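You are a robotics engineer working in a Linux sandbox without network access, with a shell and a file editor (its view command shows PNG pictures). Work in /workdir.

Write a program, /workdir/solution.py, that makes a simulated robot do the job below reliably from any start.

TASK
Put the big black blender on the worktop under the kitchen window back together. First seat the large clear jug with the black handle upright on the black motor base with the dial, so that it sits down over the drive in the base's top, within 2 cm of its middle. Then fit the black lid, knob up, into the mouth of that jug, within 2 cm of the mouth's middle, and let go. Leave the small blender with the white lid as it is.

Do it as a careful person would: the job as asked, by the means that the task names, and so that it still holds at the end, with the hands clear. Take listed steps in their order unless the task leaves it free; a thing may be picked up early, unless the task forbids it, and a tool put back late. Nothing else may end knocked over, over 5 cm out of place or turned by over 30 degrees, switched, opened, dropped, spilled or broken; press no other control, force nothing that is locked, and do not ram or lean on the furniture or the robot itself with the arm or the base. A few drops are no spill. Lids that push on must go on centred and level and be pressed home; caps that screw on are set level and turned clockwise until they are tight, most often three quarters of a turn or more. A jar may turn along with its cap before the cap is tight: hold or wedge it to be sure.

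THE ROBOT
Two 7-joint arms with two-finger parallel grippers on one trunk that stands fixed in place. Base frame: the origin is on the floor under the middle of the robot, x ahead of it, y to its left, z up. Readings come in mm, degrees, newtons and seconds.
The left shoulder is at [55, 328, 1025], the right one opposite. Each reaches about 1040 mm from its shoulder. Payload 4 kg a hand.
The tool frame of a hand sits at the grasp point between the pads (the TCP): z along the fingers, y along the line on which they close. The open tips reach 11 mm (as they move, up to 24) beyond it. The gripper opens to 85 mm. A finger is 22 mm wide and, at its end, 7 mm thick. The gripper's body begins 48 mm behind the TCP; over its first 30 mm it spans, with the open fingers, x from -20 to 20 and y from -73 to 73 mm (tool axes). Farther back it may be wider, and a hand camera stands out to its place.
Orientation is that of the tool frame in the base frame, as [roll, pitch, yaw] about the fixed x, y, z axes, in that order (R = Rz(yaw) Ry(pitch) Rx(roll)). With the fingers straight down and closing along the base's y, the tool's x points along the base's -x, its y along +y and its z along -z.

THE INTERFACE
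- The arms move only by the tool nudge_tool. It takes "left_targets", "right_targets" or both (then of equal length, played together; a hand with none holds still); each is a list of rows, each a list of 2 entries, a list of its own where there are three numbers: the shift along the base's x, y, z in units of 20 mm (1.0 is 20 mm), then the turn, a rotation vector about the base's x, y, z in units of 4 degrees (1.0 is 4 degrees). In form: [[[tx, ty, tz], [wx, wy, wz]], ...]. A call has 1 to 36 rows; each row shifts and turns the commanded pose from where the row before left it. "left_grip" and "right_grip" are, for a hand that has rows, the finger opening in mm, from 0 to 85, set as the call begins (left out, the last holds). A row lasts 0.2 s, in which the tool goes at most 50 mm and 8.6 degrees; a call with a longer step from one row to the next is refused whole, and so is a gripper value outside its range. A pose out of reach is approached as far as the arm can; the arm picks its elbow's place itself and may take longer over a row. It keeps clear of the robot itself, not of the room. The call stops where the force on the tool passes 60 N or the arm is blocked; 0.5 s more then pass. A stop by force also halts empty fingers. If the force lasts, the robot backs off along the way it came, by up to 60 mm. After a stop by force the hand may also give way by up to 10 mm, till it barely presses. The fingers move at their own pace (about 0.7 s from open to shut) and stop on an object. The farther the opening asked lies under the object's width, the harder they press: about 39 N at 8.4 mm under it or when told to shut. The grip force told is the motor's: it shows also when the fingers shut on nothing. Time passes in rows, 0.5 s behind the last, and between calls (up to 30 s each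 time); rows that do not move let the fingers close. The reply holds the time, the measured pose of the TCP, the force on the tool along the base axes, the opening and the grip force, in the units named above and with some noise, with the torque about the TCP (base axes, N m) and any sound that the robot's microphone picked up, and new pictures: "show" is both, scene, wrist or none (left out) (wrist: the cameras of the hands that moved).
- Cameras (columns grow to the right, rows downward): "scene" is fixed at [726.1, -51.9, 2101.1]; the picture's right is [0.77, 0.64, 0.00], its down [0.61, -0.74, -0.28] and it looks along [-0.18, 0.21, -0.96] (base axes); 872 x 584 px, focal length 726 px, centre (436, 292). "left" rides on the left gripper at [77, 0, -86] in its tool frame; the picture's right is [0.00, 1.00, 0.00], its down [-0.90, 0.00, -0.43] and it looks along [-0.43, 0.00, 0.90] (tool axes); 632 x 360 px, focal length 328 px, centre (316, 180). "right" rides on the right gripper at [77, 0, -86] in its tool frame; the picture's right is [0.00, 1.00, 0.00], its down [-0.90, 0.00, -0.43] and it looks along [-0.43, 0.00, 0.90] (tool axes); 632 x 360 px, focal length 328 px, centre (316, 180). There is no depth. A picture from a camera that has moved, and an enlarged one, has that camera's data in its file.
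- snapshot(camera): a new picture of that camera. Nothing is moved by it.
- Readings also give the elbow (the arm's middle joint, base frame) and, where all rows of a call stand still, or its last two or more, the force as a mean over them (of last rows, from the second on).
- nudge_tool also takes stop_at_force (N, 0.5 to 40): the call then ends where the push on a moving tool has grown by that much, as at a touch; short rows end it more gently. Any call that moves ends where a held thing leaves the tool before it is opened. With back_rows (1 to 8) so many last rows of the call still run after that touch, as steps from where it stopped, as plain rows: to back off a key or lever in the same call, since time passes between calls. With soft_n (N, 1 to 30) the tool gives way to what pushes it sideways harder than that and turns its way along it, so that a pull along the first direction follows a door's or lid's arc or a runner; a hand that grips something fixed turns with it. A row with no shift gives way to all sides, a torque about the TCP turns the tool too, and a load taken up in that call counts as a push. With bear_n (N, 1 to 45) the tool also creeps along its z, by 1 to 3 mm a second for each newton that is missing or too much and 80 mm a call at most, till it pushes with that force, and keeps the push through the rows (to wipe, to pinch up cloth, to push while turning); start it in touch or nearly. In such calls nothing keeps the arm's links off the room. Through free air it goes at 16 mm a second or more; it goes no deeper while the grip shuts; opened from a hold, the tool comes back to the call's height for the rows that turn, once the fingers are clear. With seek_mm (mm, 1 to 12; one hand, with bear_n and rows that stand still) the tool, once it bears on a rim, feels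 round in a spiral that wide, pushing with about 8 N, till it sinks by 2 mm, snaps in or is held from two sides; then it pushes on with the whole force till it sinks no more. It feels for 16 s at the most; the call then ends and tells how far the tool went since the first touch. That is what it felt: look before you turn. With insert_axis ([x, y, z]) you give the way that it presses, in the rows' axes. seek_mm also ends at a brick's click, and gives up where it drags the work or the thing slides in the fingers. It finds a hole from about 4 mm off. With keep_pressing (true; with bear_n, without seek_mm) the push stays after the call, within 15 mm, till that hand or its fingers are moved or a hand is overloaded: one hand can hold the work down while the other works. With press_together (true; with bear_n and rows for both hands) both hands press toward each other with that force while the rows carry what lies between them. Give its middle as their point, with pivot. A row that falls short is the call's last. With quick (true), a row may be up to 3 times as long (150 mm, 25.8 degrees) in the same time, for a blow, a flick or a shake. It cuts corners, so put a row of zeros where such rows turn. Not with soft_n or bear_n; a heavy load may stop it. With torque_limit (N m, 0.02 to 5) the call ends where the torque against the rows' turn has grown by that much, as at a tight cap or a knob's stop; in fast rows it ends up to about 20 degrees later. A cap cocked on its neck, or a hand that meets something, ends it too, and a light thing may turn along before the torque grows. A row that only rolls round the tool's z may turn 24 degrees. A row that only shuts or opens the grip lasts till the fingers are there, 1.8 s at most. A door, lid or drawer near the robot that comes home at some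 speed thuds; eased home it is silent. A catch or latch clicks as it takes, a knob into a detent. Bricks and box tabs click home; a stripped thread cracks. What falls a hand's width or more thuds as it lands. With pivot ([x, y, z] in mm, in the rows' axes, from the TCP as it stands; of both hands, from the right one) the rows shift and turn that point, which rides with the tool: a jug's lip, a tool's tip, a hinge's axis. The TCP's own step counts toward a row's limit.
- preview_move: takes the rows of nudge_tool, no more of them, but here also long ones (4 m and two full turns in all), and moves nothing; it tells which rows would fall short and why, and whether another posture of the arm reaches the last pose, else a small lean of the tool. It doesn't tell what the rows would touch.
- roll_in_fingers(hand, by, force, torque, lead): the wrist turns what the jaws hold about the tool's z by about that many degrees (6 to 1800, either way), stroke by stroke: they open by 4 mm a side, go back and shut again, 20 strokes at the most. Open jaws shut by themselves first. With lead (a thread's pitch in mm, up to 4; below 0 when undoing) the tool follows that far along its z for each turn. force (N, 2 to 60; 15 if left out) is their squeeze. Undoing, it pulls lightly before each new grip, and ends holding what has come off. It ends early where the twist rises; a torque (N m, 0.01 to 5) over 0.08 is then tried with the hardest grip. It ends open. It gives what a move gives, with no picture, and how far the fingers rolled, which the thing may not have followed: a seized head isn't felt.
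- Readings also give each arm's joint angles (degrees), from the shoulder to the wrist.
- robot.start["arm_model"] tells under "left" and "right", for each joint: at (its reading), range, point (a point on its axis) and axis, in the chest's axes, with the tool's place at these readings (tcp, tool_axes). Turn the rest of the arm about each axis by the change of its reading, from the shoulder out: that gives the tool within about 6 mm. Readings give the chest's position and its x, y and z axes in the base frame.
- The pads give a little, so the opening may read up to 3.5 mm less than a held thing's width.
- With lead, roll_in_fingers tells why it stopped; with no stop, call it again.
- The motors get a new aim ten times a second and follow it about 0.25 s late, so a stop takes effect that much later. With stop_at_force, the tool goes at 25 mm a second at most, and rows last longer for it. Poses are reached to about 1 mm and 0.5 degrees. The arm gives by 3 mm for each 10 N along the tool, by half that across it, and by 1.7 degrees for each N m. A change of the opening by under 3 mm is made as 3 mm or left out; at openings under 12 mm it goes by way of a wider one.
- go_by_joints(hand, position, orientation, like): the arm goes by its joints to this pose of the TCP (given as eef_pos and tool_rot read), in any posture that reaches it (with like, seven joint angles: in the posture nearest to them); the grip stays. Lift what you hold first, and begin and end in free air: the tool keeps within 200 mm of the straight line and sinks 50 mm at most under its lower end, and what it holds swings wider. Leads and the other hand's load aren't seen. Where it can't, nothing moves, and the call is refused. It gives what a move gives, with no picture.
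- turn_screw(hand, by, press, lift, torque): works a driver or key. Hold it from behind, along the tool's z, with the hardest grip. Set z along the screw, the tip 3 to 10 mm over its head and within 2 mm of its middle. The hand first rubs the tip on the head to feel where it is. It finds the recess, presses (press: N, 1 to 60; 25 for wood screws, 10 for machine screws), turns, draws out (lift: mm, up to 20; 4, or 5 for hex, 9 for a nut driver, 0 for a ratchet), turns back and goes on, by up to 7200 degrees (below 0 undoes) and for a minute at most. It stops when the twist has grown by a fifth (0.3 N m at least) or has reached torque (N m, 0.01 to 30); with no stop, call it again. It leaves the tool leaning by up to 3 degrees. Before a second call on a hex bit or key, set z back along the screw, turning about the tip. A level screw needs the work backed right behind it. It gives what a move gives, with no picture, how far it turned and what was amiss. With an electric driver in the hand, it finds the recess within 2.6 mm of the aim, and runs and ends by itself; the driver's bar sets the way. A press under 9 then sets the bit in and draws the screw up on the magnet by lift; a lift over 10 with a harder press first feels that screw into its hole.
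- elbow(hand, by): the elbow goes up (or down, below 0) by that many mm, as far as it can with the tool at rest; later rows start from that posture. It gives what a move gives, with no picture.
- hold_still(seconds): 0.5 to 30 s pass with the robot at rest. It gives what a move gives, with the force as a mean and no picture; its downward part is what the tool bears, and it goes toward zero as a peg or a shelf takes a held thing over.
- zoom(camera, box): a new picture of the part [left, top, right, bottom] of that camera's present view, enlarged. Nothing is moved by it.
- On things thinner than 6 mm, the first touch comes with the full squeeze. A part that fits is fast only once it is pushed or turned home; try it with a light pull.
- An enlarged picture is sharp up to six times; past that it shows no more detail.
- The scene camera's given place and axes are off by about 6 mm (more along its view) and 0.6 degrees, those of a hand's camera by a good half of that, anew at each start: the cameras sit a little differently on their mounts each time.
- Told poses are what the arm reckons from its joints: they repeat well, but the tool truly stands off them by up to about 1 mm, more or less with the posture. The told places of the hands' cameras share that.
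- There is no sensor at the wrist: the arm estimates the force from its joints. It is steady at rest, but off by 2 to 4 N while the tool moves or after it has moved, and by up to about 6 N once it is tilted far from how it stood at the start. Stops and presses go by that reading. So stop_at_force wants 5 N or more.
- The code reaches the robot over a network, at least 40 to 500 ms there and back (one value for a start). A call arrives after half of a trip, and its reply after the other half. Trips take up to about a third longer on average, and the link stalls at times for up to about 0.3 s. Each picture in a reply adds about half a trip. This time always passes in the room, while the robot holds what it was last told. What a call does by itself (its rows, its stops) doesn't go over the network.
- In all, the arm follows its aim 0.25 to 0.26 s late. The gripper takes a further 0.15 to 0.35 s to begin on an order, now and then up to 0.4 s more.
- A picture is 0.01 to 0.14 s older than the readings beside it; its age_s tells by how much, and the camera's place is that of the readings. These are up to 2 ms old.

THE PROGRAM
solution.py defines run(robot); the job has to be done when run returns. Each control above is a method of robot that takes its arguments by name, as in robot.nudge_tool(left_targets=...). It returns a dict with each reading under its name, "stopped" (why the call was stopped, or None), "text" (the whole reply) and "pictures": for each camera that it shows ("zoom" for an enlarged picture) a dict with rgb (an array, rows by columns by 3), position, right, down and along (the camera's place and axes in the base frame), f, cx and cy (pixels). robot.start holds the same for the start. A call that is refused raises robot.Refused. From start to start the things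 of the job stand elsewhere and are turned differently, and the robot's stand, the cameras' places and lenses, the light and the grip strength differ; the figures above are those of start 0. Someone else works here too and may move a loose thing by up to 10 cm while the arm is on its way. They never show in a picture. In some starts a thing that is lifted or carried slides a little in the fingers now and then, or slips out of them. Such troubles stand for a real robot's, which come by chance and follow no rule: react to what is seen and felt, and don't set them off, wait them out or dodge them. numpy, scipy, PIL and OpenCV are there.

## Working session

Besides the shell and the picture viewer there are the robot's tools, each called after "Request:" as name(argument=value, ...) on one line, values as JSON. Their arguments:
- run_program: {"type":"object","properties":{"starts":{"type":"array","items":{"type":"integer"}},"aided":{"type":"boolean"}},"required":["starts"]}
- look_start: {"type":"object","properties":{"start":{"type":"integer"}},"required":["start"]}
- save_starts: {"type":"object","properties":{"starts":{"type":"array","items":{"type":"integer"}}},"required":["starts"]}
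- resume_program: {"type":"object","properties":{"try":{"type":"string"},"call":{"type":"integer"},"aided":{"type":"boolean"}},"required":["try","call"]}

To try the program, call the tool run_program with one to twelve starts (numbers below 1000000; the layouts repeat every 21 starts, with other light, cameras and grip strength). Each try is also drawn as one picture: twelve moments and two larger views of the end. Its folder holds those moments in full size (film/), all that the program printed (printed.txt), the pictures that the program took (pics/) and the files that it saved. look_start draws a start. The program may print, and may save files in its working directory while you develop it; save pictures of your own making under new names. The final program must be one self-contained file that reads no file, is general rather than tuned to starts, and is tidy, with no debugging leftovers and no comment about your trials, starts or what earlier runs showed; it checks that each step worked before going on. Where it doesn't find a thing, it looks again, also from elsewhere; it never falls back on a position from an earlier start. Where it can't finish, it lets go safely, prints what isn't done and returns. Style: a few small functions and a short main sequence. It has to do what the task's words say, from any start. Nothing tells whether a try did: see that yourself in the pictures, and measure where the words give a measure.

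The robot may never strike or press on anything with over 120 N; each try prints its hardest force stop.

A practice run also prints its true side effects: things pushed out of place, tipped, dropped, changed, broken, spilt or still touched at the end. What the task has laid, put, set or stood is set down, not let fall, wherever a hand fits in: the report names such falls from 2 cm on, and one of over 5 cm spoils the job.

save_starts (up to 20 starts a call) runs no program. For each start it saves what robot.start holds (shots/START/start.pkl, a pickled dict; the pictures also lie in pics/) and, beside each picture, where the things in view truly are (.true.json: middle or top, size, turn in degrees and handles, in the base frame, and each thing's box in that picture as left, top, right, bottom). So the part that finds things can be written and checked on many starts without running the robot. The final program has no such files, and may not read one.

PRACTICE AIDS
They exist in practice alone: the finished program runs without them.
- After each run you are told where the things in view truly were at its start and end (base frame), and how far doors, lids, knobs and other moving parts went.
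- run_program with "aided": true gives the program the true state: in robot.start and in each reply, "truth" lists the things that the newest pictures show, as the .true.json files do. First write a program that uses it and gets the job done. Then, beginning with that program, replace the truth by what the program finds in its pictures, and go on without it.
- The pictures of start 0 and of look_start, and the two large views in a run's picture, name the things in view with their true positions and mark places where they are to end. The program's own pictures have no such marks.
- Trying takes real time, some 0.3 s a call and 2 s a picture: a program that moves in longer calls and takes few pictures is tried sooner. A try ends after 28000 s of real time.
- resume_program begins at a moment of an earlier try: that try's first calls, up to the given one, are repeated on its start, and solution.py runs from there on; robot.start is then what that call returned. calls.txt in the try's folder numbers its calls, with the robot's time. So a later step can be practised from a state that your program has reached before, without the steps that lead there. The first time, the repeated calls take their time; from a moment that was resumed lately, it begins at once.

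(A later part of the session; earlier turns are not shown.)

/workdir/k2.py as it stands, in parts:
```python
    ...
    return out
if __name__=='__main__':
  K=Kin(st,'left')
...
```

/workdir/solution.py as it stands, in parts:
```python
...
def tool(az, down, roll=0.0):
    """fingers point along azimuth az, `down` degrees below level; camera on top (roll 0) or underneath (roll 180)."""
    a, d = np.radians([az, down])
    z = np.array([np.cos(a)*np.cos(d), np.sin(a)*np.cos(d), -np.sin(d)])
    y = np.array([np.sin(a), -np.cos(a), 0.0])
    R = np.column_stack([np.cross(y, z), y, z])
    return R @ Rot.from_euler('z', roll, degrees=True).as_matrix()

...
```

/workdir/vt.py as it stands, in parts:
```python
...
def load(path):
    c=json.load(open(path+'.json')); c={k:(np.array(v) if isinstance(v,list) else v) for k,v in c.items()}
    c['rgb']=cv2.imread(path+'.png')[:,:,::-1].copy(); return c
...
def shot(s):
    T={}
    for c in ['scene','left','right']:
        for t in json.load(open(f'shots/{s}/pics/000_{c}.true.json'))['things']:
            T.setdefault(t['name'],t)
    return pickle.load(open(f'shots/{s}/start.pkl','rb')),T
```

View /workdir/v/a.png

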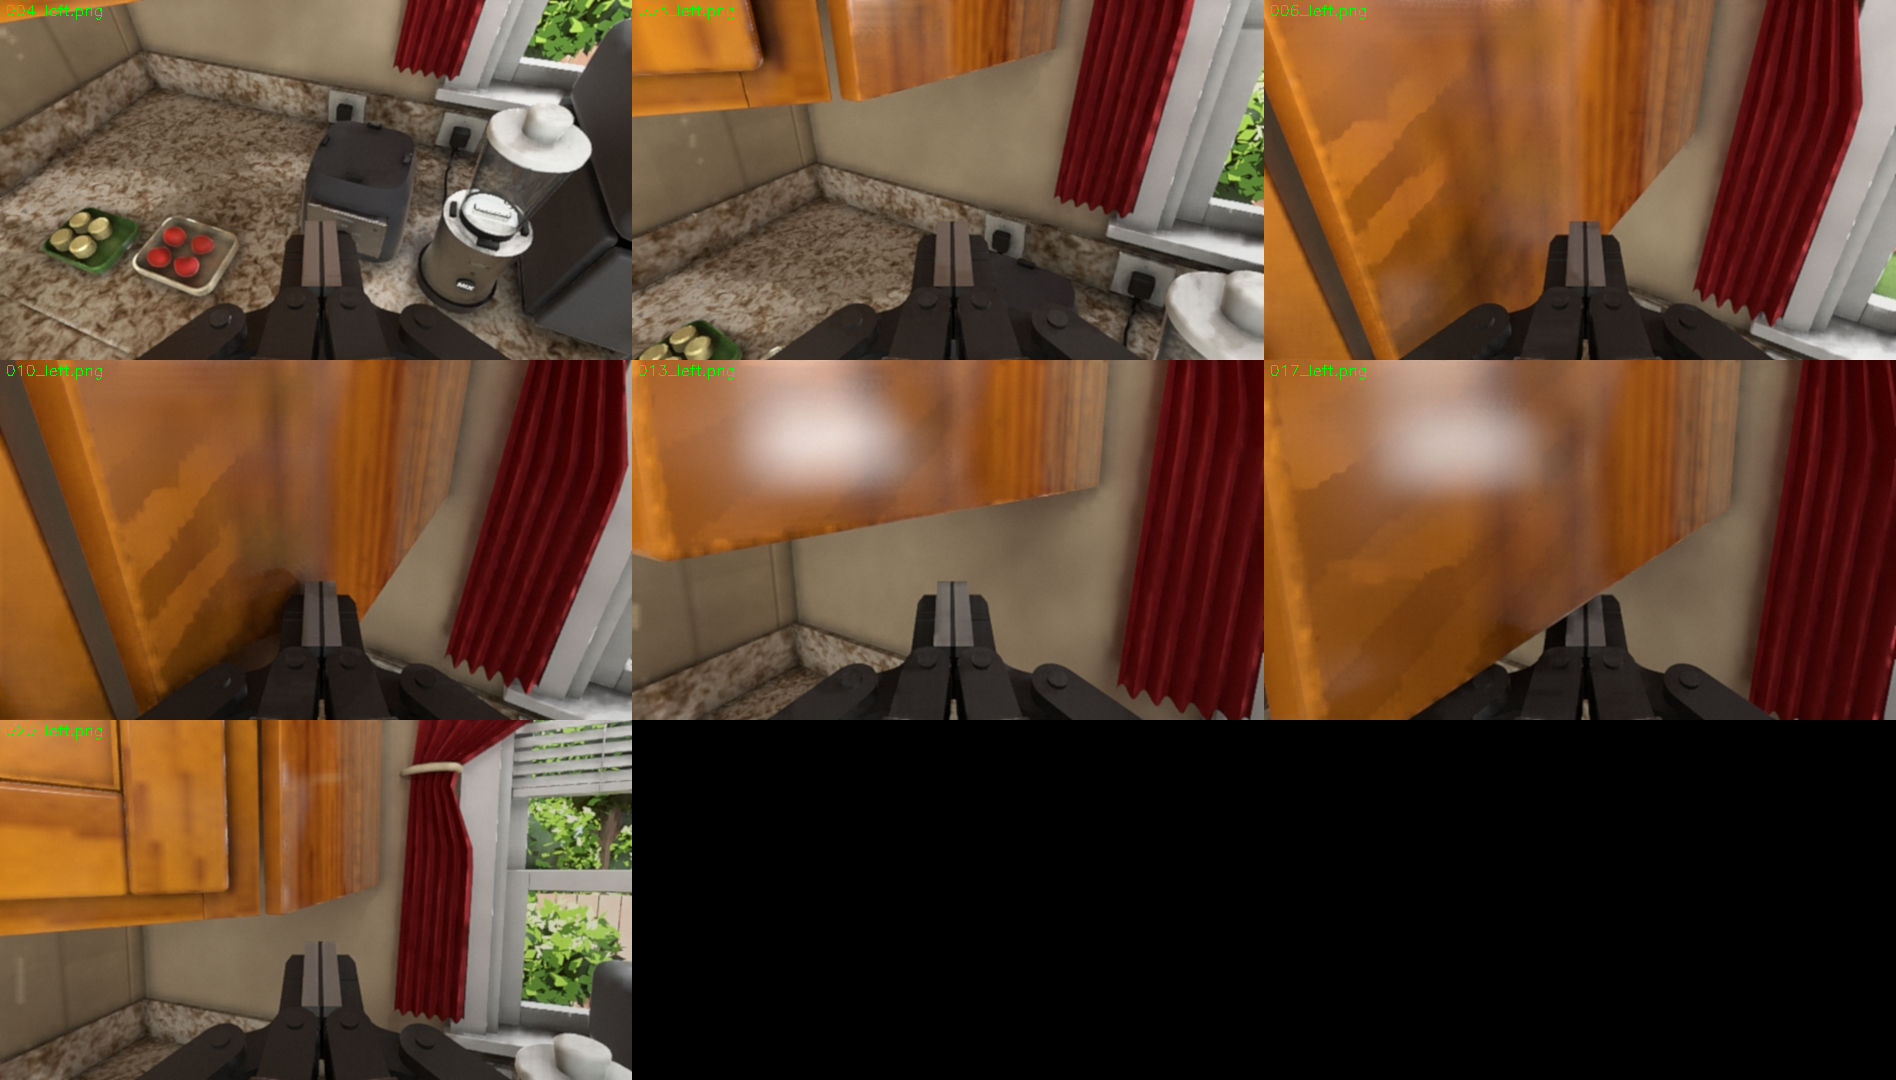

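```bash
cd /workdir; cat > aid.py <<'E'
import numpy as np, pickle
from scipy.spatial.transform import Rotation as Rot
np.set_printoptions(precision=1,suppress=True,linewidth=200)
inv=np.linalg.inv
def frame(p=(0,0,0),yaw=0,pitch=0,roll=0):
    T=np.eye(4); T[:3,:3]=Rot.from_euler('xyz',[roll,pitch,yaw],degrees=True).as_matrix(); T[:3,3]=p; return T
def hand_pose(p,az,down,under=False):
    return frame(p,az+180,down-90,180)@frame(yaw=180*under)
def shifted(T,*d): return frame(d)@T
def yaw_of(T): return np.degrees(np.arctan2(T[1,0],T[0,0]))
LOG=[]
class Arm:
    def __init__(s,robot,hand): s.robot,s.hand,s.r=robot,hand,robot.start
    def __getitem__(s,k): return s.r[f'{s.hand}_{k}']
    @property
    def pose(s): return frame(s['eef_pos'],*s['tool_rot'][::-1])
    def rows(s,rows,grip=None,**kw):
        if grip is not None: kw[s.hand+'_grip']=grip
        for i in range(0,len(rows),36):
            s.r=s.robot.nudge_tool(**{s.hand+'_targets':rows[i:i+36]},**kw)
            if s.r['stopped']: print('STOP',s.r['stopped']); return False
        for l in s.r['text'].split('\n'):
            if 'reach' in l or 'sound' in l or 'heard' in l: print('!!',l)
        return True
    def go(s,goal,held=np.eye(4),step=35,turn=6,tag='',**kw):
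        a=s.pose@held; dp=goal[:3,3]-a[:3,3]; w=Rot.from_matrix(goal[:3,:3]@a[:3,:3].T).as_rotvec()
        n=int(max(1,np.ceil(np.linalg.norm(dp)/step),np.ceil(np.degrees(np.linalg.norm(w))/turn)))
        tcp=[a[:3,3]+dp*k/n+Rot.from_rotvec(w*k/n).apply(s.pose[:3,3]-a[:3,3]) for k in range(n+1)]
        ok=s.rows([[(d/20).tolist(),(np.degrees(w)/n/4).tolist()] for d in np.diff(tcp,axis=0)],**kw)
        e=inv(goal)@s.pose@held
        s.say(tag+' err %.1f %.1f'%(np.linalg.norm(e[:3,3]),np.degrees(Rot.from_matrix(e[:3,:3]).magnitude())))
        return ok
    def say(s,tag): print('%5.1f'%s.r['clock'],s.hand[0],tag,np.round(s['eef_pos']),'q',np.round(s['joint angles']).astype(int),'el',np.round(s['elbow']).astype(int),'F',s['force'],'w',s['grip_width'])
    def grip(s,w,n=5): s.rows([[[0,0,0],[0,0,0]]]*n,grip=w); s.say('grip')
    def swing(s,T,like):
        s.r=s.robot.go_by_joints(hand=s.hand,position=T[:3,3].tolist(),orientation=Rot.from_matrix(T[:3,:3]).as_euler('xyz',degrees=True).tolist(),like=like); s.say('swing')
    def look(s,tag):
        s.rows([[[0,0,0],[0,0,0]]]*1,show='wrist'); record(tag,s.r,s.hand,s)
def record(tag,r,cam,arm=None):
    import cv2
    c=dict(r['pictures'][cam]); c['png']=cv2.imencode('.png',c.pop('rgb'))[1]
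    for t in r['truth']: KNOWN[t['name']]=t
    LOG.append(dict(tag=tag,cam=cam,view=c,truth={t['name']:t for t in r['truth']},known=dict(KNOWN),tool=arm.pose if arm else None,width=arm['grip_width'] if arm else None))
KNOWN={}
def scene(robot,tag): record(tag,robot.snapshot(camera='scene'),'scene')
def true_jug():
    j=KNOWN['blender jug']; m=np.array(KNOWN['jug blender jug mouth']['top']); h=np.array(j['handles'][0]); c=np.array(j['centre'])
    src=np.array([[0,0,227],[108,0,141],[27.5,0,117.5],[0,0,17]]); dst=np.array([m,h,c,KNOWN['jug blender paddle']['pivot']])
    if j['tilt']<=0 : return frame([m[0],m[1],m[2]-227],j['yaw'])
    R,_=Rot.align_vectors(dst-dst.mean(0),src-src.mean(0)); T=np.eye(4); T[:3,:3]=R.as_matrix(); T[:3,3]=dst.mean(0)-R.apply(src.mean(0)); return T
def true_lid():
    l=KNOWN['blender lid']; return frame(np.array(l['centre'])-[0,0,21],l['yaw'])
def tell(n):
    t=KNOWN[n]; print('   TRUE',n,t['centre'],'yaw',t['yaw'],'tilt',t['tilt'],t['foot_top_z'], KNOWN['jug blender jug mouth']['top'] if 'jug' in n else '')
def reach(T): return np.linalg.norm(T[:3,3]-310*T[:3,2]-[60,330,1025])
def plan_lid(lid,seat):
    best=[]
    for down in (25,30,35,40):
        for az in range(32,66,4):
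            for k in range(4):
                pick=(az+yaw_of(lid)-yaw_of(seat)+90*k+180)%360-180
                G=lambda p,a: frame(p,a)@hand_pose([-8,0,42+(down-25)*.25],0,down)
                a,b=G(lid[:3,3],pick),G(seat[:3,3]+[0,0,240],az)
                wrist=a[:3,3]-310*a[:3,2]
                m=min(722-reach(b),(reach(a)-255)/2,seat[0,3]-230-wrist[0],95-abs(pick),40)
                best.append((m-abs(pick-az)/20-abs(az-42)/5,down,az,pick,a,b))
    return max(best,key=lambda b:b[0])
def run(robot):
    try: job(robot)
    finally: pickle.dump(LOG,open('log.pkl','wb'))
def job(robot):
    L,R=Arm(robot,'left'),Arm(robot,'right')
    record('start',robot.start,'scene')
    for A in (L,R):
        T=A.pose; T[0,3]=270; T[2,3]=1200; A.go(T)
    L.swing(hand_pose([330,330,1330],-10,35),[0,-20,0,110,0,40,0]); L.look('Ltop')
    R.swing(hand_pose([330,-250,1300],45,40),[0,0,0,100,0,50,0]); R.look('Rtop')
    L.swing(hand_pose([300,300,1250],-5,70,True),[60,-30,30,100,40,80,140]); L.look('Lunder')
    scene(robot,'survey')
    base=frame(KNOWN['jug blender base']['top']); lane=base[0,3]-265
    # right arm turns the jug
    GR=hand_pose([108,0,170],180,45); GL=hand_pose([108,0,125],180,45,True)
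    def take(A,G,tag):
        for k in range(3):
            jug=true_jug(); tell('blender jug')
            A.go(jug@G@frame([0,0,-130]),grip=60,tag='pre'); A.look(tag+'pre')
            if np.linalg.norm(true_jug()[:3,3]-jug[:3,3])>4: print('MOVED'); continue
            A.go(jug@G,step=20,tag='at'); A.look(tag+'at')
            if np.linalg.norm(true_jug()[:3,3]-jug[:3,3])>4: print('MOVED LATE'); A.go(A.pose@frame([0,0,-130])); continue
            A.grip(0); A.look(tag+'shut'); held=inv(A.pose)@true_jug()
            A.go(shifted(A.pose,0,0,20),step=7,tag='lift'); A.look(tag+'lifted'); tell('blender jug')
            if A['grip_width']>10: return held
            print('LOST'); A.grip(60); A.go(A.pose@frame([0,0,-130])); scene(robot,'lost')
    held=take(R,GR,'R')
    jug=R.pose@held
    R.go(frame([lane,jug[1,3],945],yaw_of(jug)),held,step=15)
    y=min(100,true_lid()[1,3]-200)
    R.go(frame([lane,y,945],180),held,step=15,turn=4); R.look('Rturned'); tell('blender jug')
    held=inv(R.pose)@true_jug()
    R.go(frame([lane,y,930],180),held,step=10)
    R.go(shifted(R.pose,0,0,-15),step=3,stop_at_force=5)
    R.grip(60); R.go(R.pose@frame([0,0,-90]),step=20); R.look('Rafter'); tell('blender jug')
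    R.go(hand_pose([330,-250,1300],45,40))
    # left arm seats it
    L.go(hand_pose([base[0,3]-230,base[1,3],1230],0,50,True),tag='baseview'); L.look('base')
    L.go(shifted(L.pose,lane-200-L.pose[0,3],0,0))
    held=take(L,GL,'L')
    L.go(frame([lane,y,1096],180),held,step=20,tag='up')
    L.go(frame([lane,base[1,3],1096],180),held,step=20,tag='lane')
    L.go(frame([lane+60,base[1,3],1096],180),held,step=20,tag='front'); L.look('Lfront'); tell('blender jug')
    held=inv(L.pose)@true_jug()
    L.go(frame(base[:3,3]+[-100,0,15],180),held,step=15); L.look('Lhalf')
    L.go(frame(base[:3,3]+[0,0,15],180),held,step=15,tag='hover'); L.look('Lhover'); tell('blender jug')
    held=inv(L.pose)@true_jug()
    L.go(frame(base[:3,3]+[0,0,12],180),held,step=5)
    L.go(shifted(L.pose,0,0,-22),step=3,stop_at_force=6,tag='down'); L.look('Lseated'); tell('blender jug')
    L.grip(60); L.go(L.pose@frame([0,0,-25]),step=10); L.look('Lfree'); L.go(shifted(L.pose,-110,0,20),step=20); L.look('Lback'); tell('blender jug')
    seat=true_jug()
    # lid
    L.go(shifted(L.pose,lane-130-L.pose[0,3],0,20))
    L.swing(hand_pose([lane-40,base[1,3]-60,1300],20,30),[0,-20,0,110,0,30,0]); L.look('Ltop2')
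    for k in range(3):
        lid=true_lid(); m,down,az,pick,a,b=plan_lid(lid,seat); print('plan',m,down,az,pick,reach(a),reach(b)); tell('blender lid')
        L.go(shifted(a,0,0,250),tag='over',grip=60)
        L.go(shifted(a@frame([0,0,-50]),0,0,70),tag='pre'); L.look('lidpre')
        if np.linalg.norm(true_lid()[:3,3]-lid[:3,3])>4: print('MOVED'); continue
        L.go(shifted(a,0,0,30),step=20)
        L.go(a,step=8,tag='at'); L.look('lidat')
        if np.linalg.norm(true_lid()[:3,3]-lid[:3,3])>4: print('MOVED LATE'); continue
        L.grip(0); L.look('lidshut'); held=inv(L.pose)@true_lid()
        L.go(shifted(L.pose,0,0,30),step=10); L.look('lidlifted'); tell('blender lid')
        if L['grip_width']>10: break
        print('LOST'); scene(robot,'lost')
    goal=b@held; goal=frame(seat[:3,3]+[0,0,227],yaw_of(goal))
    L.go(shifted(L.pose,0,0,200),step=25,tag='up')
    L.go(shifted(goal,-250,-40,20),held,step=25,tag='high'); L.look('lidhigh'); tell('blender lid')
    L.go(shifted(goal,-130,-35,20),held,step=20); L.look('lidfront')
    L.go(shifted(goal,0,-32,20),held,step=20,tag='above'); L.look('lidabove'); tell('blender lid')
    lean=lambda *d: frame(goal[:3,3]+d,roll=-3)@frame(yaw=yaw_of(goal))
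    L.go(lean(0,-32,8),held,step=4,turn=1); L.look('lidlow'); tell('blender lid')
    L.go(lean(0,0,7),held,step=4,turn=1); L.look('lidmid'); tell('blender lid'); tell('blender jug')
    L.go(shifted(goal,0,0,3),held,step=2,turn=1)
    L.go(shifted(L.pose,0,0,-12),step=2,stop_at_force=7,tag='press'); L.look('lidseated'); tell('blender lid')
    L.grip(48); L.go(L.pose@frame([0,0,-60]),step=15); L.look('lidfree'); L.go(shifted(L.pose,-120,-60,0)); L.look('lidback'); tell('blender lid'); tell('blender jug')
    scene(robot,'end')
E
cp aid.py solution.py; python3 -c "
from aid import *; from lib import tool
print(np.abs(hand_pose([0,0,0],33,25)[:3,:3]-tool(33,25)).max(), np.abs(hand_pose([0,0,0],33,25,True)[:3,:3]-tool(33,25,180)).max())
from vt import shot
for s in range(21):
    st,T=shot(s); KNOWN.update(T); m,down,az,pick,a,b=plan_lid(true_lid(),frame(T['jug blender base']['top'])); print(s,round(m),down,az,round(pick),round(reach(a)),round(reach(b)))
"
```

```text
1.677341135890848 1.677341135890848
0 -304 25 64 32 730 1020
1 -320 25 64 58 773 1038
2 -222 25 64 63 656 939
3 -302 25 64 65 653 1020
4 -344 25 64 77 636 1061
5 -345 25 64 86 597 1061
6 -345 25 64 36 732 1061
7 -225 25 64 132 399 939
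8 -263 25 64 92 578 979
9 -280 25 64 58 733 997
10 -263 25 64 102 554 979
11 -301 25 64 78 648 1018
12 -303 25 64 72 667 1020
13 -304 25 64 28 776 1020
14 -263 25 64 25 685 979
15 -345 25 64 84 674 1061
16 -302 25 64 66 752 1020
17 -345 25 64 43 773 1061
18 -262 25 64 75 561 979
19 -320 25 64 73 744 1038
20 -262 25 64 51 719 979
```

```bash
cd /workdir; sed -i 's/frame(p,az+180,down-90,180)/frame(p,az,down-90,180)/' aid.py; cp aid.py solution.py; python3 -c "
from aid import *; from lib import tool
print(np.abs(hand_pose([0,0,0],33,25)[:3,:3]-tool(33,25)).max(), np.abs(hand_pose([0,0,0],33,25,True)[:3,:3]-tool(33,25,180)).max())
from vt import shot
for s in range(21):
    st,T=shot(s); KNOWN.update(T); m,down,az,pick,a,b=plan_lid(true_lid(),frame(T['jug blender base']['top'])); print(s,round(m),down,az,round(pick),round(reach(a)),round(reach(b)))
"
```

```text
1.1102230246251565e-16 1.1102230246251565e-16
0 10 25 44 -78 530 702
1 32 25 40 -56 533 685
2 35 25 40 -51 442 621
3 34 25 36 -53 418 679
4 14 25 32 45 401 706
5 13 25 32 54 414 706
6 4 25 36 8 279 716
7 31 25 56 -56 441 671
8 34 30 32 -30 333 660
9 35 25 44 -52 482 660
10 25 35 32 -20 315 686
11 36 25 40 -36 394 648
12 35 25 36 -46 416 679
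13 8 30 32 -4 279 694
14 10 25 52 -77 470 692
15 13 25 32 52 391 706
16 37 25 36 38 333 679
17 8 25 32 -79 583 706
18 39 25 40 51 380 655
19 35 25 36 -45 505 675
20 34 25 48 -55 483 679
```

Request:
run_program(starts=[0], aided=true)

```text
start 0: the program ran to its end; ended at 199 s after 109 calls; force stops 0; side effects: blender was pushed out of place; picture: runs/007_start0/film.png
truly, at the start (base frame, mm): blender jug middle [513.0, 74.0, 1043.0], turned -90.0 degrees; jug blender base top [780.0, 425.0, 1080.0], turned -90.0 degrees; blender lid middle [529.0, 376.0, 946.0], turned -122.0 degrees; jug blender jug mouth top [513.0, 101.0, 1152.0], turned -90.0 degrees; dishwasher tablet middle [351.0, 572.0, 937.0], turned 1.0 degrees; dishwasher tablet dish middle [368.0, 586.0, 935.0], turned 0.0 degrees; jug blender paddle middle [513.0, 101.0, 943.0], turned to 0.0 degrees (shut 0.0, open 360.0); air fryer right start button middle [664.0, -170.0, 1189.0], slid to -0.0 (shut 0.0, open 2.0); blender cup middle [710.0, 250.0, 1138.0], turned -90.0 degrees; jug blender speed dial middle [678.0, 425.0, 985.0], turned to 0.0 degrees (shut 0.0, open 120.0); cup lid middle [710.0, 250.0, 1213.0], turned -90.0 degrees; personal blender middle [710.0, 250.0, 1004.0], turned -90.0 degrees; air fryer left start button middle [664.0, 80.0, 1189.0], slid to -0.0 (shut 0.0, open 2.0); air fryer heat dial middle [657.0, -45.0, 1189.0], turned to 0.0 degrees (shut 0.0, open 210.0); strawberry middle [576.0, 644.0, 944.0], turned -88.0 degrees; strawberry middle [617.0, 643.0, 944.0], turned -93.0 degrees
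truly, at the end (base frame, mm): blender jug middle [643.0, 422.0, 1043.0], turned 180.0 degrees; jug blender base top [862.0, 418.0, 1080.0], turned -91.0 degrees; blender lid middle [550.0, 342.0, 946.0], turned -122.0 degrees; jug blender jug mouth top [671.0, 422.0, 1152.0], turned 180.0 degrees; cup lid middle [710.0, 250.0, 1213.0], turned -90.0 degrees; blender cup middle [710.0, 250.0, 1138.0], turned -90.0 degrees; personal blender paddle middle [710.0, 250.0, 1093.0], turned to 0.0 degrees (shut 0.0, open 360.0); air fryer left start button middle [664.0, 80.0, 1189.0], slid to -0.0 (shut 0.0, open 2.0); personal blender mix button middle [658.0, 250.0, 1000.0], slid to -0.0 (shut 0.0, open 2.0); personal blender middle [710.0, 250.0, 1004.0], turned -90.0 degrees; jug blender paddle middle [671.0, 422.0, 943.0], turned to -0.7 degrees (shut 0.0, open 360.0); air fryer right start button middle [664.0, -170.0, 1189.0], slid to -0.0 (shut 0.0, open 2.0); jug blender speed dial middle [760.0, 420.0, 985.0], turned to 0.0 degrees (shut 0.0, open 120.0); air fryer heat dial middle [657.0, -45.0, 1189.0], turned to 0.0 degrees (shut 0.0, open 210.0); air fryer left basket middle [751.0, 51.0, 1002.0], slid to 0.0 (shut 0.0, open 200.0); jug blender middle [862.0, 418.0, 1006.0], turned -91.0 degrees
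truly, parts that move: jug blender paddle turns from 0 (shut) to 360 (open) degrees: 0 at the start, -0.7 to 0 on the way, -0.7 at the end; air fryer right start button slides from 0 (shut) to 2 (open) mm: -0 at the start, -0 to -0 on the way, -0 at the end; jug blender speed dial turns from 0 (shut) to 120 (open) degrees: 0 at the start, 0 to 0 on the way, 0 at the end; air fryer left start button slides from 0 (shut) to 2 (open) mm: -0 at the start, -0 to -0 on the way, -0 at the end; air fryer heat dial turns from 0 (shut) to 210 (open) degrees: 0 at the start, 0 to 0 on the way, 0 at the end; air fryer right basket slides from 0 (shut) to 200 (open) mm: 0 at the start, 0 to 0 on the way, 0 at the end; personal blender mix button slides from 0 (shut) to 2 (open) mm: -0 at the start, -0 to -0 on the way, -0 at the end; personal blender paddle turns from 0 (shut) to 360 (open) degrees: 0 at the start, 0 to 0 on the way, 0 at the end
 342. 971.] q [ -21   28  -57  127   94   64 -131] el [ 239  406 1398] F [3.0, 1.1, 0.7] w 59.9
168.4 l grip [541. 342. 971.] q [ -20   28  -57  126   94   64 -130] el [ 240  406 1398] F [3.1, 2.0, 1.9] w 36.4
STOP stopped in row 3 (left hand): the held thing left the tool; the commanded pose is now the measured one
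170.6 l  err 0.4 0.1 [ 541.  343. 1002.] q [ -24   24  -60  124   89   62 -123] el [ 208  407 1411] F [1.4, 1.6, 0.6] w 22.7
   TRUE blender lid [550.0, 342.0, 946.0] yaw -122.0 tilt 0 [925.0, 967.0] 
LOST
174.2 l up err 1.0 0.1 [ 541.  342. 1201.] q [-48   2 -71  98  49  59 -73] el [  58  343 1446] F [3.7, 1.2, -1.5] w 0.0
176.1 l high err 0.9 0.2 [ 413.  369. 1230.] q [-43   2 -78  93  51  96 -98] el [  58  343 1446] F [0.5, 0.2, -1.6] w 0.0
   TRUE blender lid [550.0, 342.0, 946.0] yaw -122.0 tilt 0 [925.0, 967.0] 
179.0 l  err 0.8 0.3 [ 534.  374. 1229.] q [ -16   22  -62   77   69  105 -100] el [ 206  380 1416] F [1.6, 0.2, -1.0] w 0.0
181.8 l above err 1.3 0.3 [ 665.  376. 1230.] q [ -1  38 -48  49  79 104 -86] el [ 313  342 1361] F [0.7, 1.0, -0.5] w 0.0
   TRUE blender lid [550.0, 342.0, 946.0] yaw -122.0 tilt 0 [925.0, 967.0] 
184.1 l  err 0.9 0.1 [ 664.  380. 1219.] q [ -4  37 -51  51  78 103 -88] el [ 310  356 1362] F [0.8, 0.9, 0.6] w 0.0
   TRUE blender lid [550.0, 342.0, 946.0] yaw -122.0 tilt 0 [925.0, 967.0] 
187.3 l  err 0.4 0.2 [ 664.  412. 1217.] q [ -9  36 -51  54  76 100 -87] el [ 300  374 1368] F [0.7, 0.4, 0.8] w 0.0
   TRUE blender lid [550.0, 342.0, 946.0] yaw -122.0 tilt 0 [925.0, 967.0] 
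   TRUE blender jug [643.0, 422.0, 1043.0] yaw 180.0 tilt 0 [925.0, 1160.0] [671.0, 422.0, 1152.0]
189.5 l  err 0.9 0.3 [ 665.  409. 1213.] q [ -7  36 -50  56  78 100 -88] el [ 302  368 1367] F [0.3, 0.6, 1.2] w 0.0
191.3 l press err 0.5 0.0 [ 664.  409. 1201.] q [ -8  36 -50  59  78  99 -90] el [ 302  371 1367] F [1.1, -0.1, -0.4] w 0.0
   TRUE blender lid [550.0, 342.0, 946.0] yaw -122.0 tilt 0 [925.0, 967.0] 
194.4 l grip [ 664.  409. 1201.] q [ -8  36 -50  58  78  99 -90] el [ 302  371 1367] F [1.2, -0.2, -0.3] w 48.4
195.8 l  err 0.9 0.1 [ 644.  367. 1239.] q [ -1  35 -50  53  79 106 -88] el [ 299  344 1371] F [2.2, 0.9, -0.8] w 48.4
198.1 l  err 1.0 0.3 [ 523.  307. 1240.] q [   4   21  -46   72   64  108 -101] el [ 209  327 1418] F [2.5, 1.1, -1.1] w 48.4
   TRUE blender lid [550.0, 342.0, 946.0] yaw -122.0 tilt 0 [925.0, 967.0] 
   TRUE blender jug [643.0, 422.0, 1043.0] yaw 180.0 tilt 0 [925.0, 1160.0] [671.0, 422.0, 1152.0]
```

```bash
cd /workdir; cat runs/007_start0/printed.txt | head -120 | cut -c1-190
```

```text
  1.4 l  err 0.4 0.2 [ 270.  335. 1200.] q [ -82  -24  -41   88  -17  109 -143] el [  28  159 1408] F [1.4, 1.5, -0.3] w 85.1
  2.8 r  err 0.6 0.3 [ 270. -336. 1201.] q [ -93   27 -133   88   21  110  144] el [  35 -515 1402] F [-1.4, 0.3, -0.9] w 85.1
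 11.7 l swing [ 330.  330. 1330.] q [  0 -37   8  99 -12  65  19] el [-195  337 1360] F [4.0, 3.1, 3.0] w 85.1
 21.2 r swing [ 330. -250. 1300.] q [ 40 -34  25  98 -10  70  32] el [-117 -487 1373] F [-0.8, 1.2, 0.5] w 85.1
 29.3 l swing [ 301.  300. 1250.] q [ 65 -26  21  88  22  99 148] el [ -13  500 1403] F [3.6, 2.6, 0.4] w 85.1
   TRUE blender jug [513.0, 74.0, 1043.0] yaw -90.0 tilt 0 [925.0, 1160.0] [513.0, 101.0, 1152.0]
 33.0 r pre err 0.3 0.4 [ 513.  -99. 1187.] q [138 -34 104  75  -8  74  66] el [ 241 -472 1378] F [-1.4, 0.9, -0.1] w 60.5
 35.9 r at err 0.5 0.3 [ 513.   -7. 1095.] q [151 -38 110  86  -4  54  63] el [ 289 -441 1360] F [-1.4, 0.9, 1.1] w 60.5
 39.1 r grip [ 513.   -6. 1095.] q [151 -38 110  86  -4  54  63] el [ 289 -441 1360] F [-1.4, 0.7, 1.8] w 19.6
 41.3 r lift err 1.0 0.4 [ 513.   -7. 1115.] q [151 -37 109  84  -4  57  62] el [ 283 -437 1366] F [-2.2, 0.5, -7.3] w 19.6
   TRUE blender jug [513.0, 73.0, 1060.0] yaw -90.0 tilt 1 [941.0, 1180.0] [513.0, 102.0, 1170.0]
 43.0 r  err 1.0 0.2 [ 515.   -7. 1116.] q [151 -37 109  84  -4  57  62] el [ 284 -439 1364] F [-1.7, 1.5, -5.0] w 19.6
 49.3 r  err 1.7 0.6 [ 408.  100. 1115.] q [113  28  63  88  15  54 -66] el [ -11 -139 1393] F [-0.8, -0.3, -4.5] w 19.6
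   TRUE blender jug [481.0, 104.0, 1053.0] yaw -179.0 tilt 8 [922.0, 1183.0] [522.0, 103.0, 1158.0]
 51.8 r  err 1.6 0.5 [ 407.  100. 1101.] q [115  31  60  92  27  50 -80] el [ -24 -127 1384] F [-2.0, -0.2, -3.4] w 19.6
STOP stopped in row 4 (right hand): the force on the tool changed by as much as was asked; the commanded pose now lies on the row's line, as far along as the tool got
 53.2 r  err 10.0 0.9 [ 407.  100. 1096.] q [116  32  60  93  28  49 -81] el [ -29 -124 1381] F [-1.1, -0.4, -2.2] w 19.6
 55.4 r grip [ 407.  100. 1096.] q [115  31  60  93  27  50 -80] el [ -26 -124 1382] F [-0.1, -0.3, 1.8] w 59.9
 57.0 r  err 1.1 0.1 [ 335.  102. 1151.] q [123  25  56  87  33  65 -85] el [ -33 -172 1403] F [-1.3, -0.1, 0.2] w 59.9
   TRUE blender jug [487.0, 100.0, 1043.0] yaw 179.0 tilt 0 [925.0, 1160.0] [515.0, 100.0, 1152.0]
 61.4 r  err 2.5 0.1 [ 331. -248. 1301.] q [118 -54  10  97  53 101 -38] el [ 225 -626 1275] F [-0.6, 0.3, -0.8] w 59.9
 63.5 l baseview err 0.8 0.3 [ 550.  424. 1230.] q [ 88 -29  66  88  40  65 160] el [  64  528 1396] F [4.0, 1.6, 0.3] w 85.1
 66.4 l  err 0.8 0.3 [ 314.  425. 1230.] q [ 54 -46  19 106  36  83 152] el [-115  578 1316] F [3.4, 3.1, 0.7] w 85.1
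   TRUE blender jug [487.0, 100.0, 1043.0] yaw 179.0 tilt 0 [925.0, 1160.0] [515.0, 100.0, 1152.0]
 69.0 l pre err 0.9 0.5 [ 316.  104. 1141.] q [ 43 -12 -29 114  40  65  96] el [  -2  396 1436] F [5.5, 3.5, 1.3] w 60.5
 71.9 l at err 0.9 0.2 [ 408.  103. 1050.] q [ 36   1 -24 124  58  46  82] el [  65  334 1446] F [2.4, 2.2, 2.6] w 60.5
 75.2 l grip [ 407.  102. 1050.] q [ 36   0 -24 124  58  46  82] el [  64  334 1446] F [1.6, 3.4, 2.3] w 19.6
 77.2 l lift err 0.8 0.3 [ 407.  101. 1070.] q [ 36  -1 -23 121  54  48  88] el [  55  341 1445] F [2.5, 1.7, -4.9] w 19.6
   TRUE blender jug [488.0, 100.0, 1061.0] yaw 179.0 tilt 1 [941.0, 1180.0] [517.0, 99.0, 1170.0]
 80.3 l up err 0.8 0.5 [ 406.  101. 1221.] q [ 36  -7 -20  98  38  66 114] el [  18  368 1442] F [3.1, 3.5, -6.2] w 19.6
 84.2 l lane err 2.7 0.7 [ 408.  425. 1221.] q [ 50 -38  32 108  35  61 158] el [ -99  530 1359] F [3.6, 1.6, -3.0] w 19.6
 85.4 l front err 0.6 0.4 [ 468.  426. 1222.] q [ 61 -33  43 104  37  58 159] el [ -41  529 1381] F [3.6, 3.5, -4.7] w 19.6
   TRUE blender jug [502.0, 426.0, 1139.0] yaw -179.0 tilt 69 [1006.0, 1271.0] [615.0, 426.0, 1154.0]
 91.1 l  err 8.5 1.0 [ 560.  427. 1216.] q [ -22   27    4  144   24 -107  174] el [ 235  406 1400] F [-2.5, 2.5, 3.0] w 19.6
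 94.0 l hover err 3.6 0.9 [ 662.  424. 1211.] q [-10  31  10 128  16 -93 168] el [ 273  375 1385] F [-4.0, 2.5, 5.1] w 19.6
   TRUE blender jug [717.0, 424.0, 1162.0] yaw 180.0 tilt 46 [1011.0, 1313.0] [815.0, 422.0, 1218.0]
STOP stopped in row 19 (left hand): the arm was blocked (hand on something outside); the commanded pose is now the measured one
103.7 l  err 50.7 18.8 [ 670.  425. 1221.] q [ 32  88  82 114 -50 -91 101] el [ 424  118 1037] F [5.0, 1.6, -6.7] w 19.6
105.9 l down err 15.3 1.3 [ 665.  424. 1214.] q [ 31  89  81 113 -53 -92 102] el [ 425  120 1026] F [6.8, 0.2, -6.3] w 19.6
   TRUE blender jug [736.0, 425.0, 1198.0] yaw -180.0 tilt 18 [1056.0, 1339.0] [796.0, 424.0, 1294.0]
STOP stopped in row 1 (left hand): the arm was blocked (hand on something outside); the commanded pose is now the measured one
107.9 l grip [ 666.  424. 1209.] q [ 32  89  82 114 -52 -92 101] el [ 424  118 1026] F [1.2, 1.4, -2.9] w 59.9
STOP stopped in row 3 (left hand): the arm was blocked (hand on something outside); the commanded pose is now the measured one
109.1 l  err 23.6 1.2 [ 655.  422. 1213.] q [ 32  89  82 115 -53 -93 100] el [ 423  117 1025] F [4.0, 2.0, -1.6] w 59.9
111.7 l  err 1.4 0.6 [ 545.  421. 1235.] q [  32   92   87  135  -55 -100   79] el [ 424  120 1005] F [5.8, 1.1, 1.2] w 59.9
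   TRUE blender jug [638.0, 441.0, 1051.0] yaw 176.0 tilt 11 [919.0, 1182.0] [663.0, 461.0, 1159.0]
STOP stopped in row 3 (left hand): the arm was blocked (forearm on something outside); the commanded pose is now the measured one
114.5 l  err 116.5 2.6 [ 501.  417. 1252.] q [  31   90   88  142  -56 -103   71] el [ 427  125 1015] F [5.4, 1.2, -1.4] w 59.9
130.0 l swing [ 475.  365. 1300.] q [-25 -22 -23 103  14  41 -27] el [ -89  267 1413] F [4.3, -0.6, 1.0] w 59.9
plan 26.776481972928153 40 64 27.63990920756828 320.9889730250995 651.9406007155688
   TRUE blender lid [548.0, 350.0, 946.0] yaw -130.0 tilt 0 [925.0, 967.0] 
132.1 l over err 1.1 0.1 [ 541.  346. 1222.] q [-42  -4 -55  97  36  51 -56] el [  27  311 1444] F [4.0, 2.1, 1.8] w 59.9
133.8 l pre err 1.0 0.1 [ 506.  329. 1072.] q [ -38    3  -65  122   68   45 -100] el [  69  349 1445] F [2.8, 2.5, 1.3] w 59.9
136.2 l  err 1.3 0.1 [ 540.  346. 1000.] q [ -27   20  -57  127   92   53 -122] el [ 182  401 1421] F [3.6, 0.6, 0.0] w 59.9
137.6 l at err 0.3 0.1 [541. 346. 971.] q [ -23   25  -54  129   98   56 -129] el [ 216  406 1408] F [3.2, -1.1, 0.9] w 59.9
140.7 l grip [541. 346. 972.] q [ -23   25  -55  129   98   56 -129] el [ 215  406 1409] F [3.5, -1.7, 1.9] w 36.4
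STOP stopped in row 3 (left hand): the held thing left the tool; the commanded pose is now the measured one
143.1 l  err 0.4 0.1 [ 541.  346. 1002.] q [ -27   20  -56  126   92   52 -121] el [ 179  399 1423] F [2.3, 1.0, 0.4] w 0.0
STOP stopped in row 1 (left hand): the held thing left the tool; the commanded pose is now the measured one
   TRUE blender lid [548.0, 347.0, 946.0] yaw -128.0 tilt 0 [925.0, 967.0] 
LOST
plan 30.210203853794148 40 64 29.63990920756828 327.65641678683147 651.9406007155688
   TRUE blender lid [548.0, 347.0, 946.0] yaw -128.0 tilt 0 [925.0, 967.0] 
145.9 l over err 0.9 0.2 [ 541.  343. 1222.] q [-41  -3 -58  96  40  54 -62] el [  36  320 1445] F [2.7, 1.3, 0.7] w 59.9
147.5 l pre err 1.1 0.2 [ 507.  323. 1073.] q [ -37    7  -68  121   70   51 -104] el [  89  364 1443] F [3.7, 1.7, 1.2] w 59.9
149.9 l  err 0.8 0.1 [ 541.  343. 1000.] q [ -26   23  -60  126   91   58 -123] el [ 197  408 1415] F [2.6, 2.1, 1.1] w 59.9
151.3 l at err 0.8 0.4 [541. 344. 971.] q [ -23   27  -57  128   97   60 -130] el [ 229  410 1402] F [5.1, 2.7, 1.2] w 59.9
154.4 l grip [541. 344. 971.] q [ -23   27  -57  128   97   60 -130] el [ 229  410 1402] F [4.5, 1.3, 2.6] w 36.4
STOP stopped in row 3 (left hand): the held thing left the tool; the commanded pose is now the measured one
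156.6 l  err 0.8 0.1 [ 541.  343. 1001.] q [ -26   22  -59  126   91   57 -122] el [ 194  405 1417] F [3.3, 0.9, -0.5] w 0.0
   TRUE blender lid [548.0, 347.0, 946.0] yaw -125.0 tilt 0 [925.0, 967.0] 
LOST
plan 34.03199546037842 40 64 32.63990920756828 336.8547643495743 651.9406007155688
   TRUE blender lid [548.0, 347.0, 946.0] yaw -125.0 tilt 0 [925.0, 967.0] 
159.7 l over err 0.6 0.3 [ 541.  343. 1221.] q [-46   0 -67  94  46  60 -68] el [  52  335 1446] F [3.4, 0.2, 0.6] w 59.9
161.5 l pre err 0.3 0.4 [ 509.  322. 1073.] q [ -32   11  -68  119   72   59 -109] el [ 116  376 1439] F [3.1, 0.1, 0.9] w 59.9
163.9 l  err 1.1 0.1 [ 541.  343. 1000.] q [ -24   24  -60  124   89   62 -124] el [ 209  406 1411] F [3.4, 1.3, 0.3] w 59.9
165.3 l at err 0.6 0.2 [541. 342. 971.] q [ -21   28  -57  127   94   64 -131] el [ 239  406 1398] F [3.0, 1.1, 0.7] w 59.9
168.4 l grip [541. 342. 971.] q [ -20   28  -57  126   94   64 -130] el [ 240  406 1398] F [3.1, 2.0, 1.9] w 36.4
STOP stopped in row 3 (left hand): the held thing left the tool; the commanded pose is now the measured one
170.6 l  err 0.4 0.1 [ 541.  343. 1002.] q [ -24   24  -60  124   89   62 -123] el [ 208  407 1411] F [1.4, 1.6, 0.6] w 22.7
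   TRUE blender lid [550.0, 342.0, 946.0] yaw -122.0 tilt 0 [925.0, 967.0] 
LOST
174.2 l up err 1.0 0.1 [ 541.  342. 1201.] q [-48   2 -71  98  49  59 -73] el [  58  343 1446] F [3.7, 1.2, -1.5] w 0.0
176.1 l high err 0.9 0.2 [ 413.  369. 1230.] q [-43   2 -78  93  51  96 -98] el [  58  343 1446] F [0.5, 0.2, -1.6] w 0.0
   TRUE blender lid [550.0, 342.0, 946.0] yaw -122.0 tilt 0 [925.0, 967.0] 
179.0 l  err 0.8 0.3 [ 534.  374. 1229.] q [ -16   22  -62   77   69  105 -100] el [ 206  380 1416] F [1.6, 0.2, -1.0] w 0.0
181.8 l above err 1.3 0.3 [ 665.  376. 1230.] q [ -1  38 -48  49  79 104 -86] el [ 313  342 1361] F [0.7, 1.0, -0.5] w 0.0
   TRUE blender lid [550.0, 342.0, 946.0] yaw -122.0 tilt 0 [925.0, 967.0] 
184.1 l  err 0.9 0.1 [ 664.  380. 1219.] q [ -4  37 -51  51  78 103 -88] el [ 310  356 1362] F [0.8, 0.9, 0.6] w 0.0
   TRUE blender lid [550.0, 342.0, 946.0] yaw -122.0 tilt 0 [925.0, 967.0] 
187.3 l  err 0.4 0.2 [ 664.  412. 1217.] q [ -9  36 -51  54  76 100 -87] el [ 300  374 1368] F [0.7, 0.4, 0.8] w 0.0
   TRUE blender lid [550.0, 342.0, 946.0] yaw -122.0 tilt 0 [925.0, 967.0] 
   TRUE blender jug [643.0, 422.0, 1043.0] yaw 180.0 tilt 0 [925.0, 1160.0] [671.0, 422.0, 1152.0]
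189.5 l  err 0.9 0.3 [ 665.  409. 1213.] q [ -7  36 -50  56  78 100 -88] el [ 302  368 1367] F [0.3, 0.6, 1.2] w 0.0
191.3 l press err 0.5 0.0 [ 664.  409. 1201.] q [ -8  36 -50  59  78  99 -90] el [ 302  371 1367] F [1.1, -0.1, -0.4] w 0.0
   TRUE blender lid [550.0, 342.0, 946.0] yaw -122.0 tilt 0 [925.0, 967.0] 
194.4 l grip [ 664.  409. 1201.] q [ -8  36 -50  58  78  99 -90] el [ 302  371 1367] F [1.2, -0.2, -0.3] w 48.4
195.8 l  err 0.9 0.1 [ 644.  367. 1239.] q [ -1  35 -50  53  79 106 -88] el [ 299  344 1371] F [2.2, 0.9, -0.8] w 48.4
198.1 l  err 1.0 0.3 [ 523.  307. 1240.] q [   4   21  -46   72   64  108 -101] el [ 209  327 1418] F [2.5, 1.1, -1.1] w 48.4
   TRUE blender lid [550.0, 342.0, 946.0] yaw -122.0 tilt 0 [925.0, 967.0] 
   TRUE blender jug [643.0, 422.0, 1043.0] yaw 180.0 tilt 0 [925.0, 1160.0] [671.0, 422.0, 1152.0]
```

View /workdir/runs/007_start0/film.png

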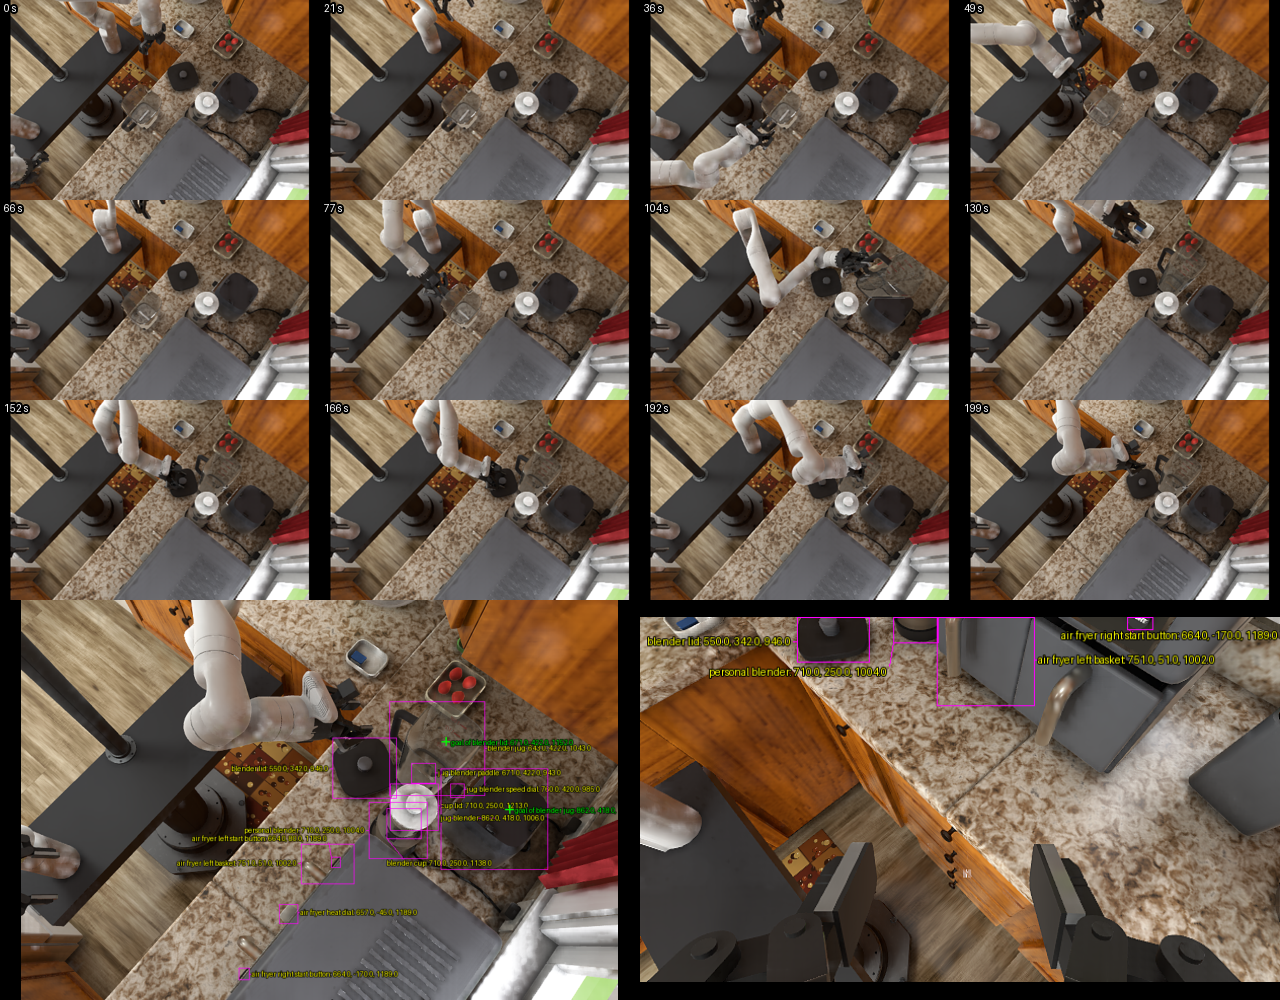

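```bash
cd /workdir; cat > lv.py <<'E'
import sys,pickle,cv2,numpy as np
def loadlog(d):
    import glob
    f=glob.glob(f'runs/{d}*/log.pkl')[0]
    L=pickle.load(open(f,'rb'))
    for e in L:
        e['view']['rgb']=cv2.imdecode(e['view'].pop('png'),1)
    return L
def sheet(ims,out,cols=3,size=(632,360)):
    o=[]
    for name,i in ims:
        c=np.zeros((size[1],size[0],3),np.uint8); s=min(size[1]/i.shape[0],size[0]/i.shape[1]); i=cv2.resize(i,None,fx=s,fy=s,interpolation=cv2.INTER_AREA if s<1 else cv2.INTER_CUBIC)[:size[1],:size[0]]
        c[:i.shape[0],:i.shape[1]]=i[:,:,::-1]; cv2.putText(c,name,(5,15),0,0.5,(0,255,0),1); o.append(c)
    while len(o)%cols:o.append(o[0]*0)
    cv2.imwrite(out,np.vstack([np.hstack(o[i:i+cols]) for i in range(0,len(o),cols)]))
if __name__=='__main__':
    tags=sys.argv[2].split(',')
    ims=[]
    for d in sys.argv[1].split(','):
        ims+=[(d+' '+e['tag'],e['view']['rgb']) for e in loadlog(d) if e['tag'] in tags or tags==['all']]
    sheet(ims[:int(sys.argv[3]) if len(sys.argv)>3 else 15],'v/a.png')
E
python3 lv.py 007 Ltop,Rtop,Lunder,base,Lpre,Lat,Llifted,Lfront,lidpre,lidat,lidshut,lidlifted 12
```

```text
(no output)
```

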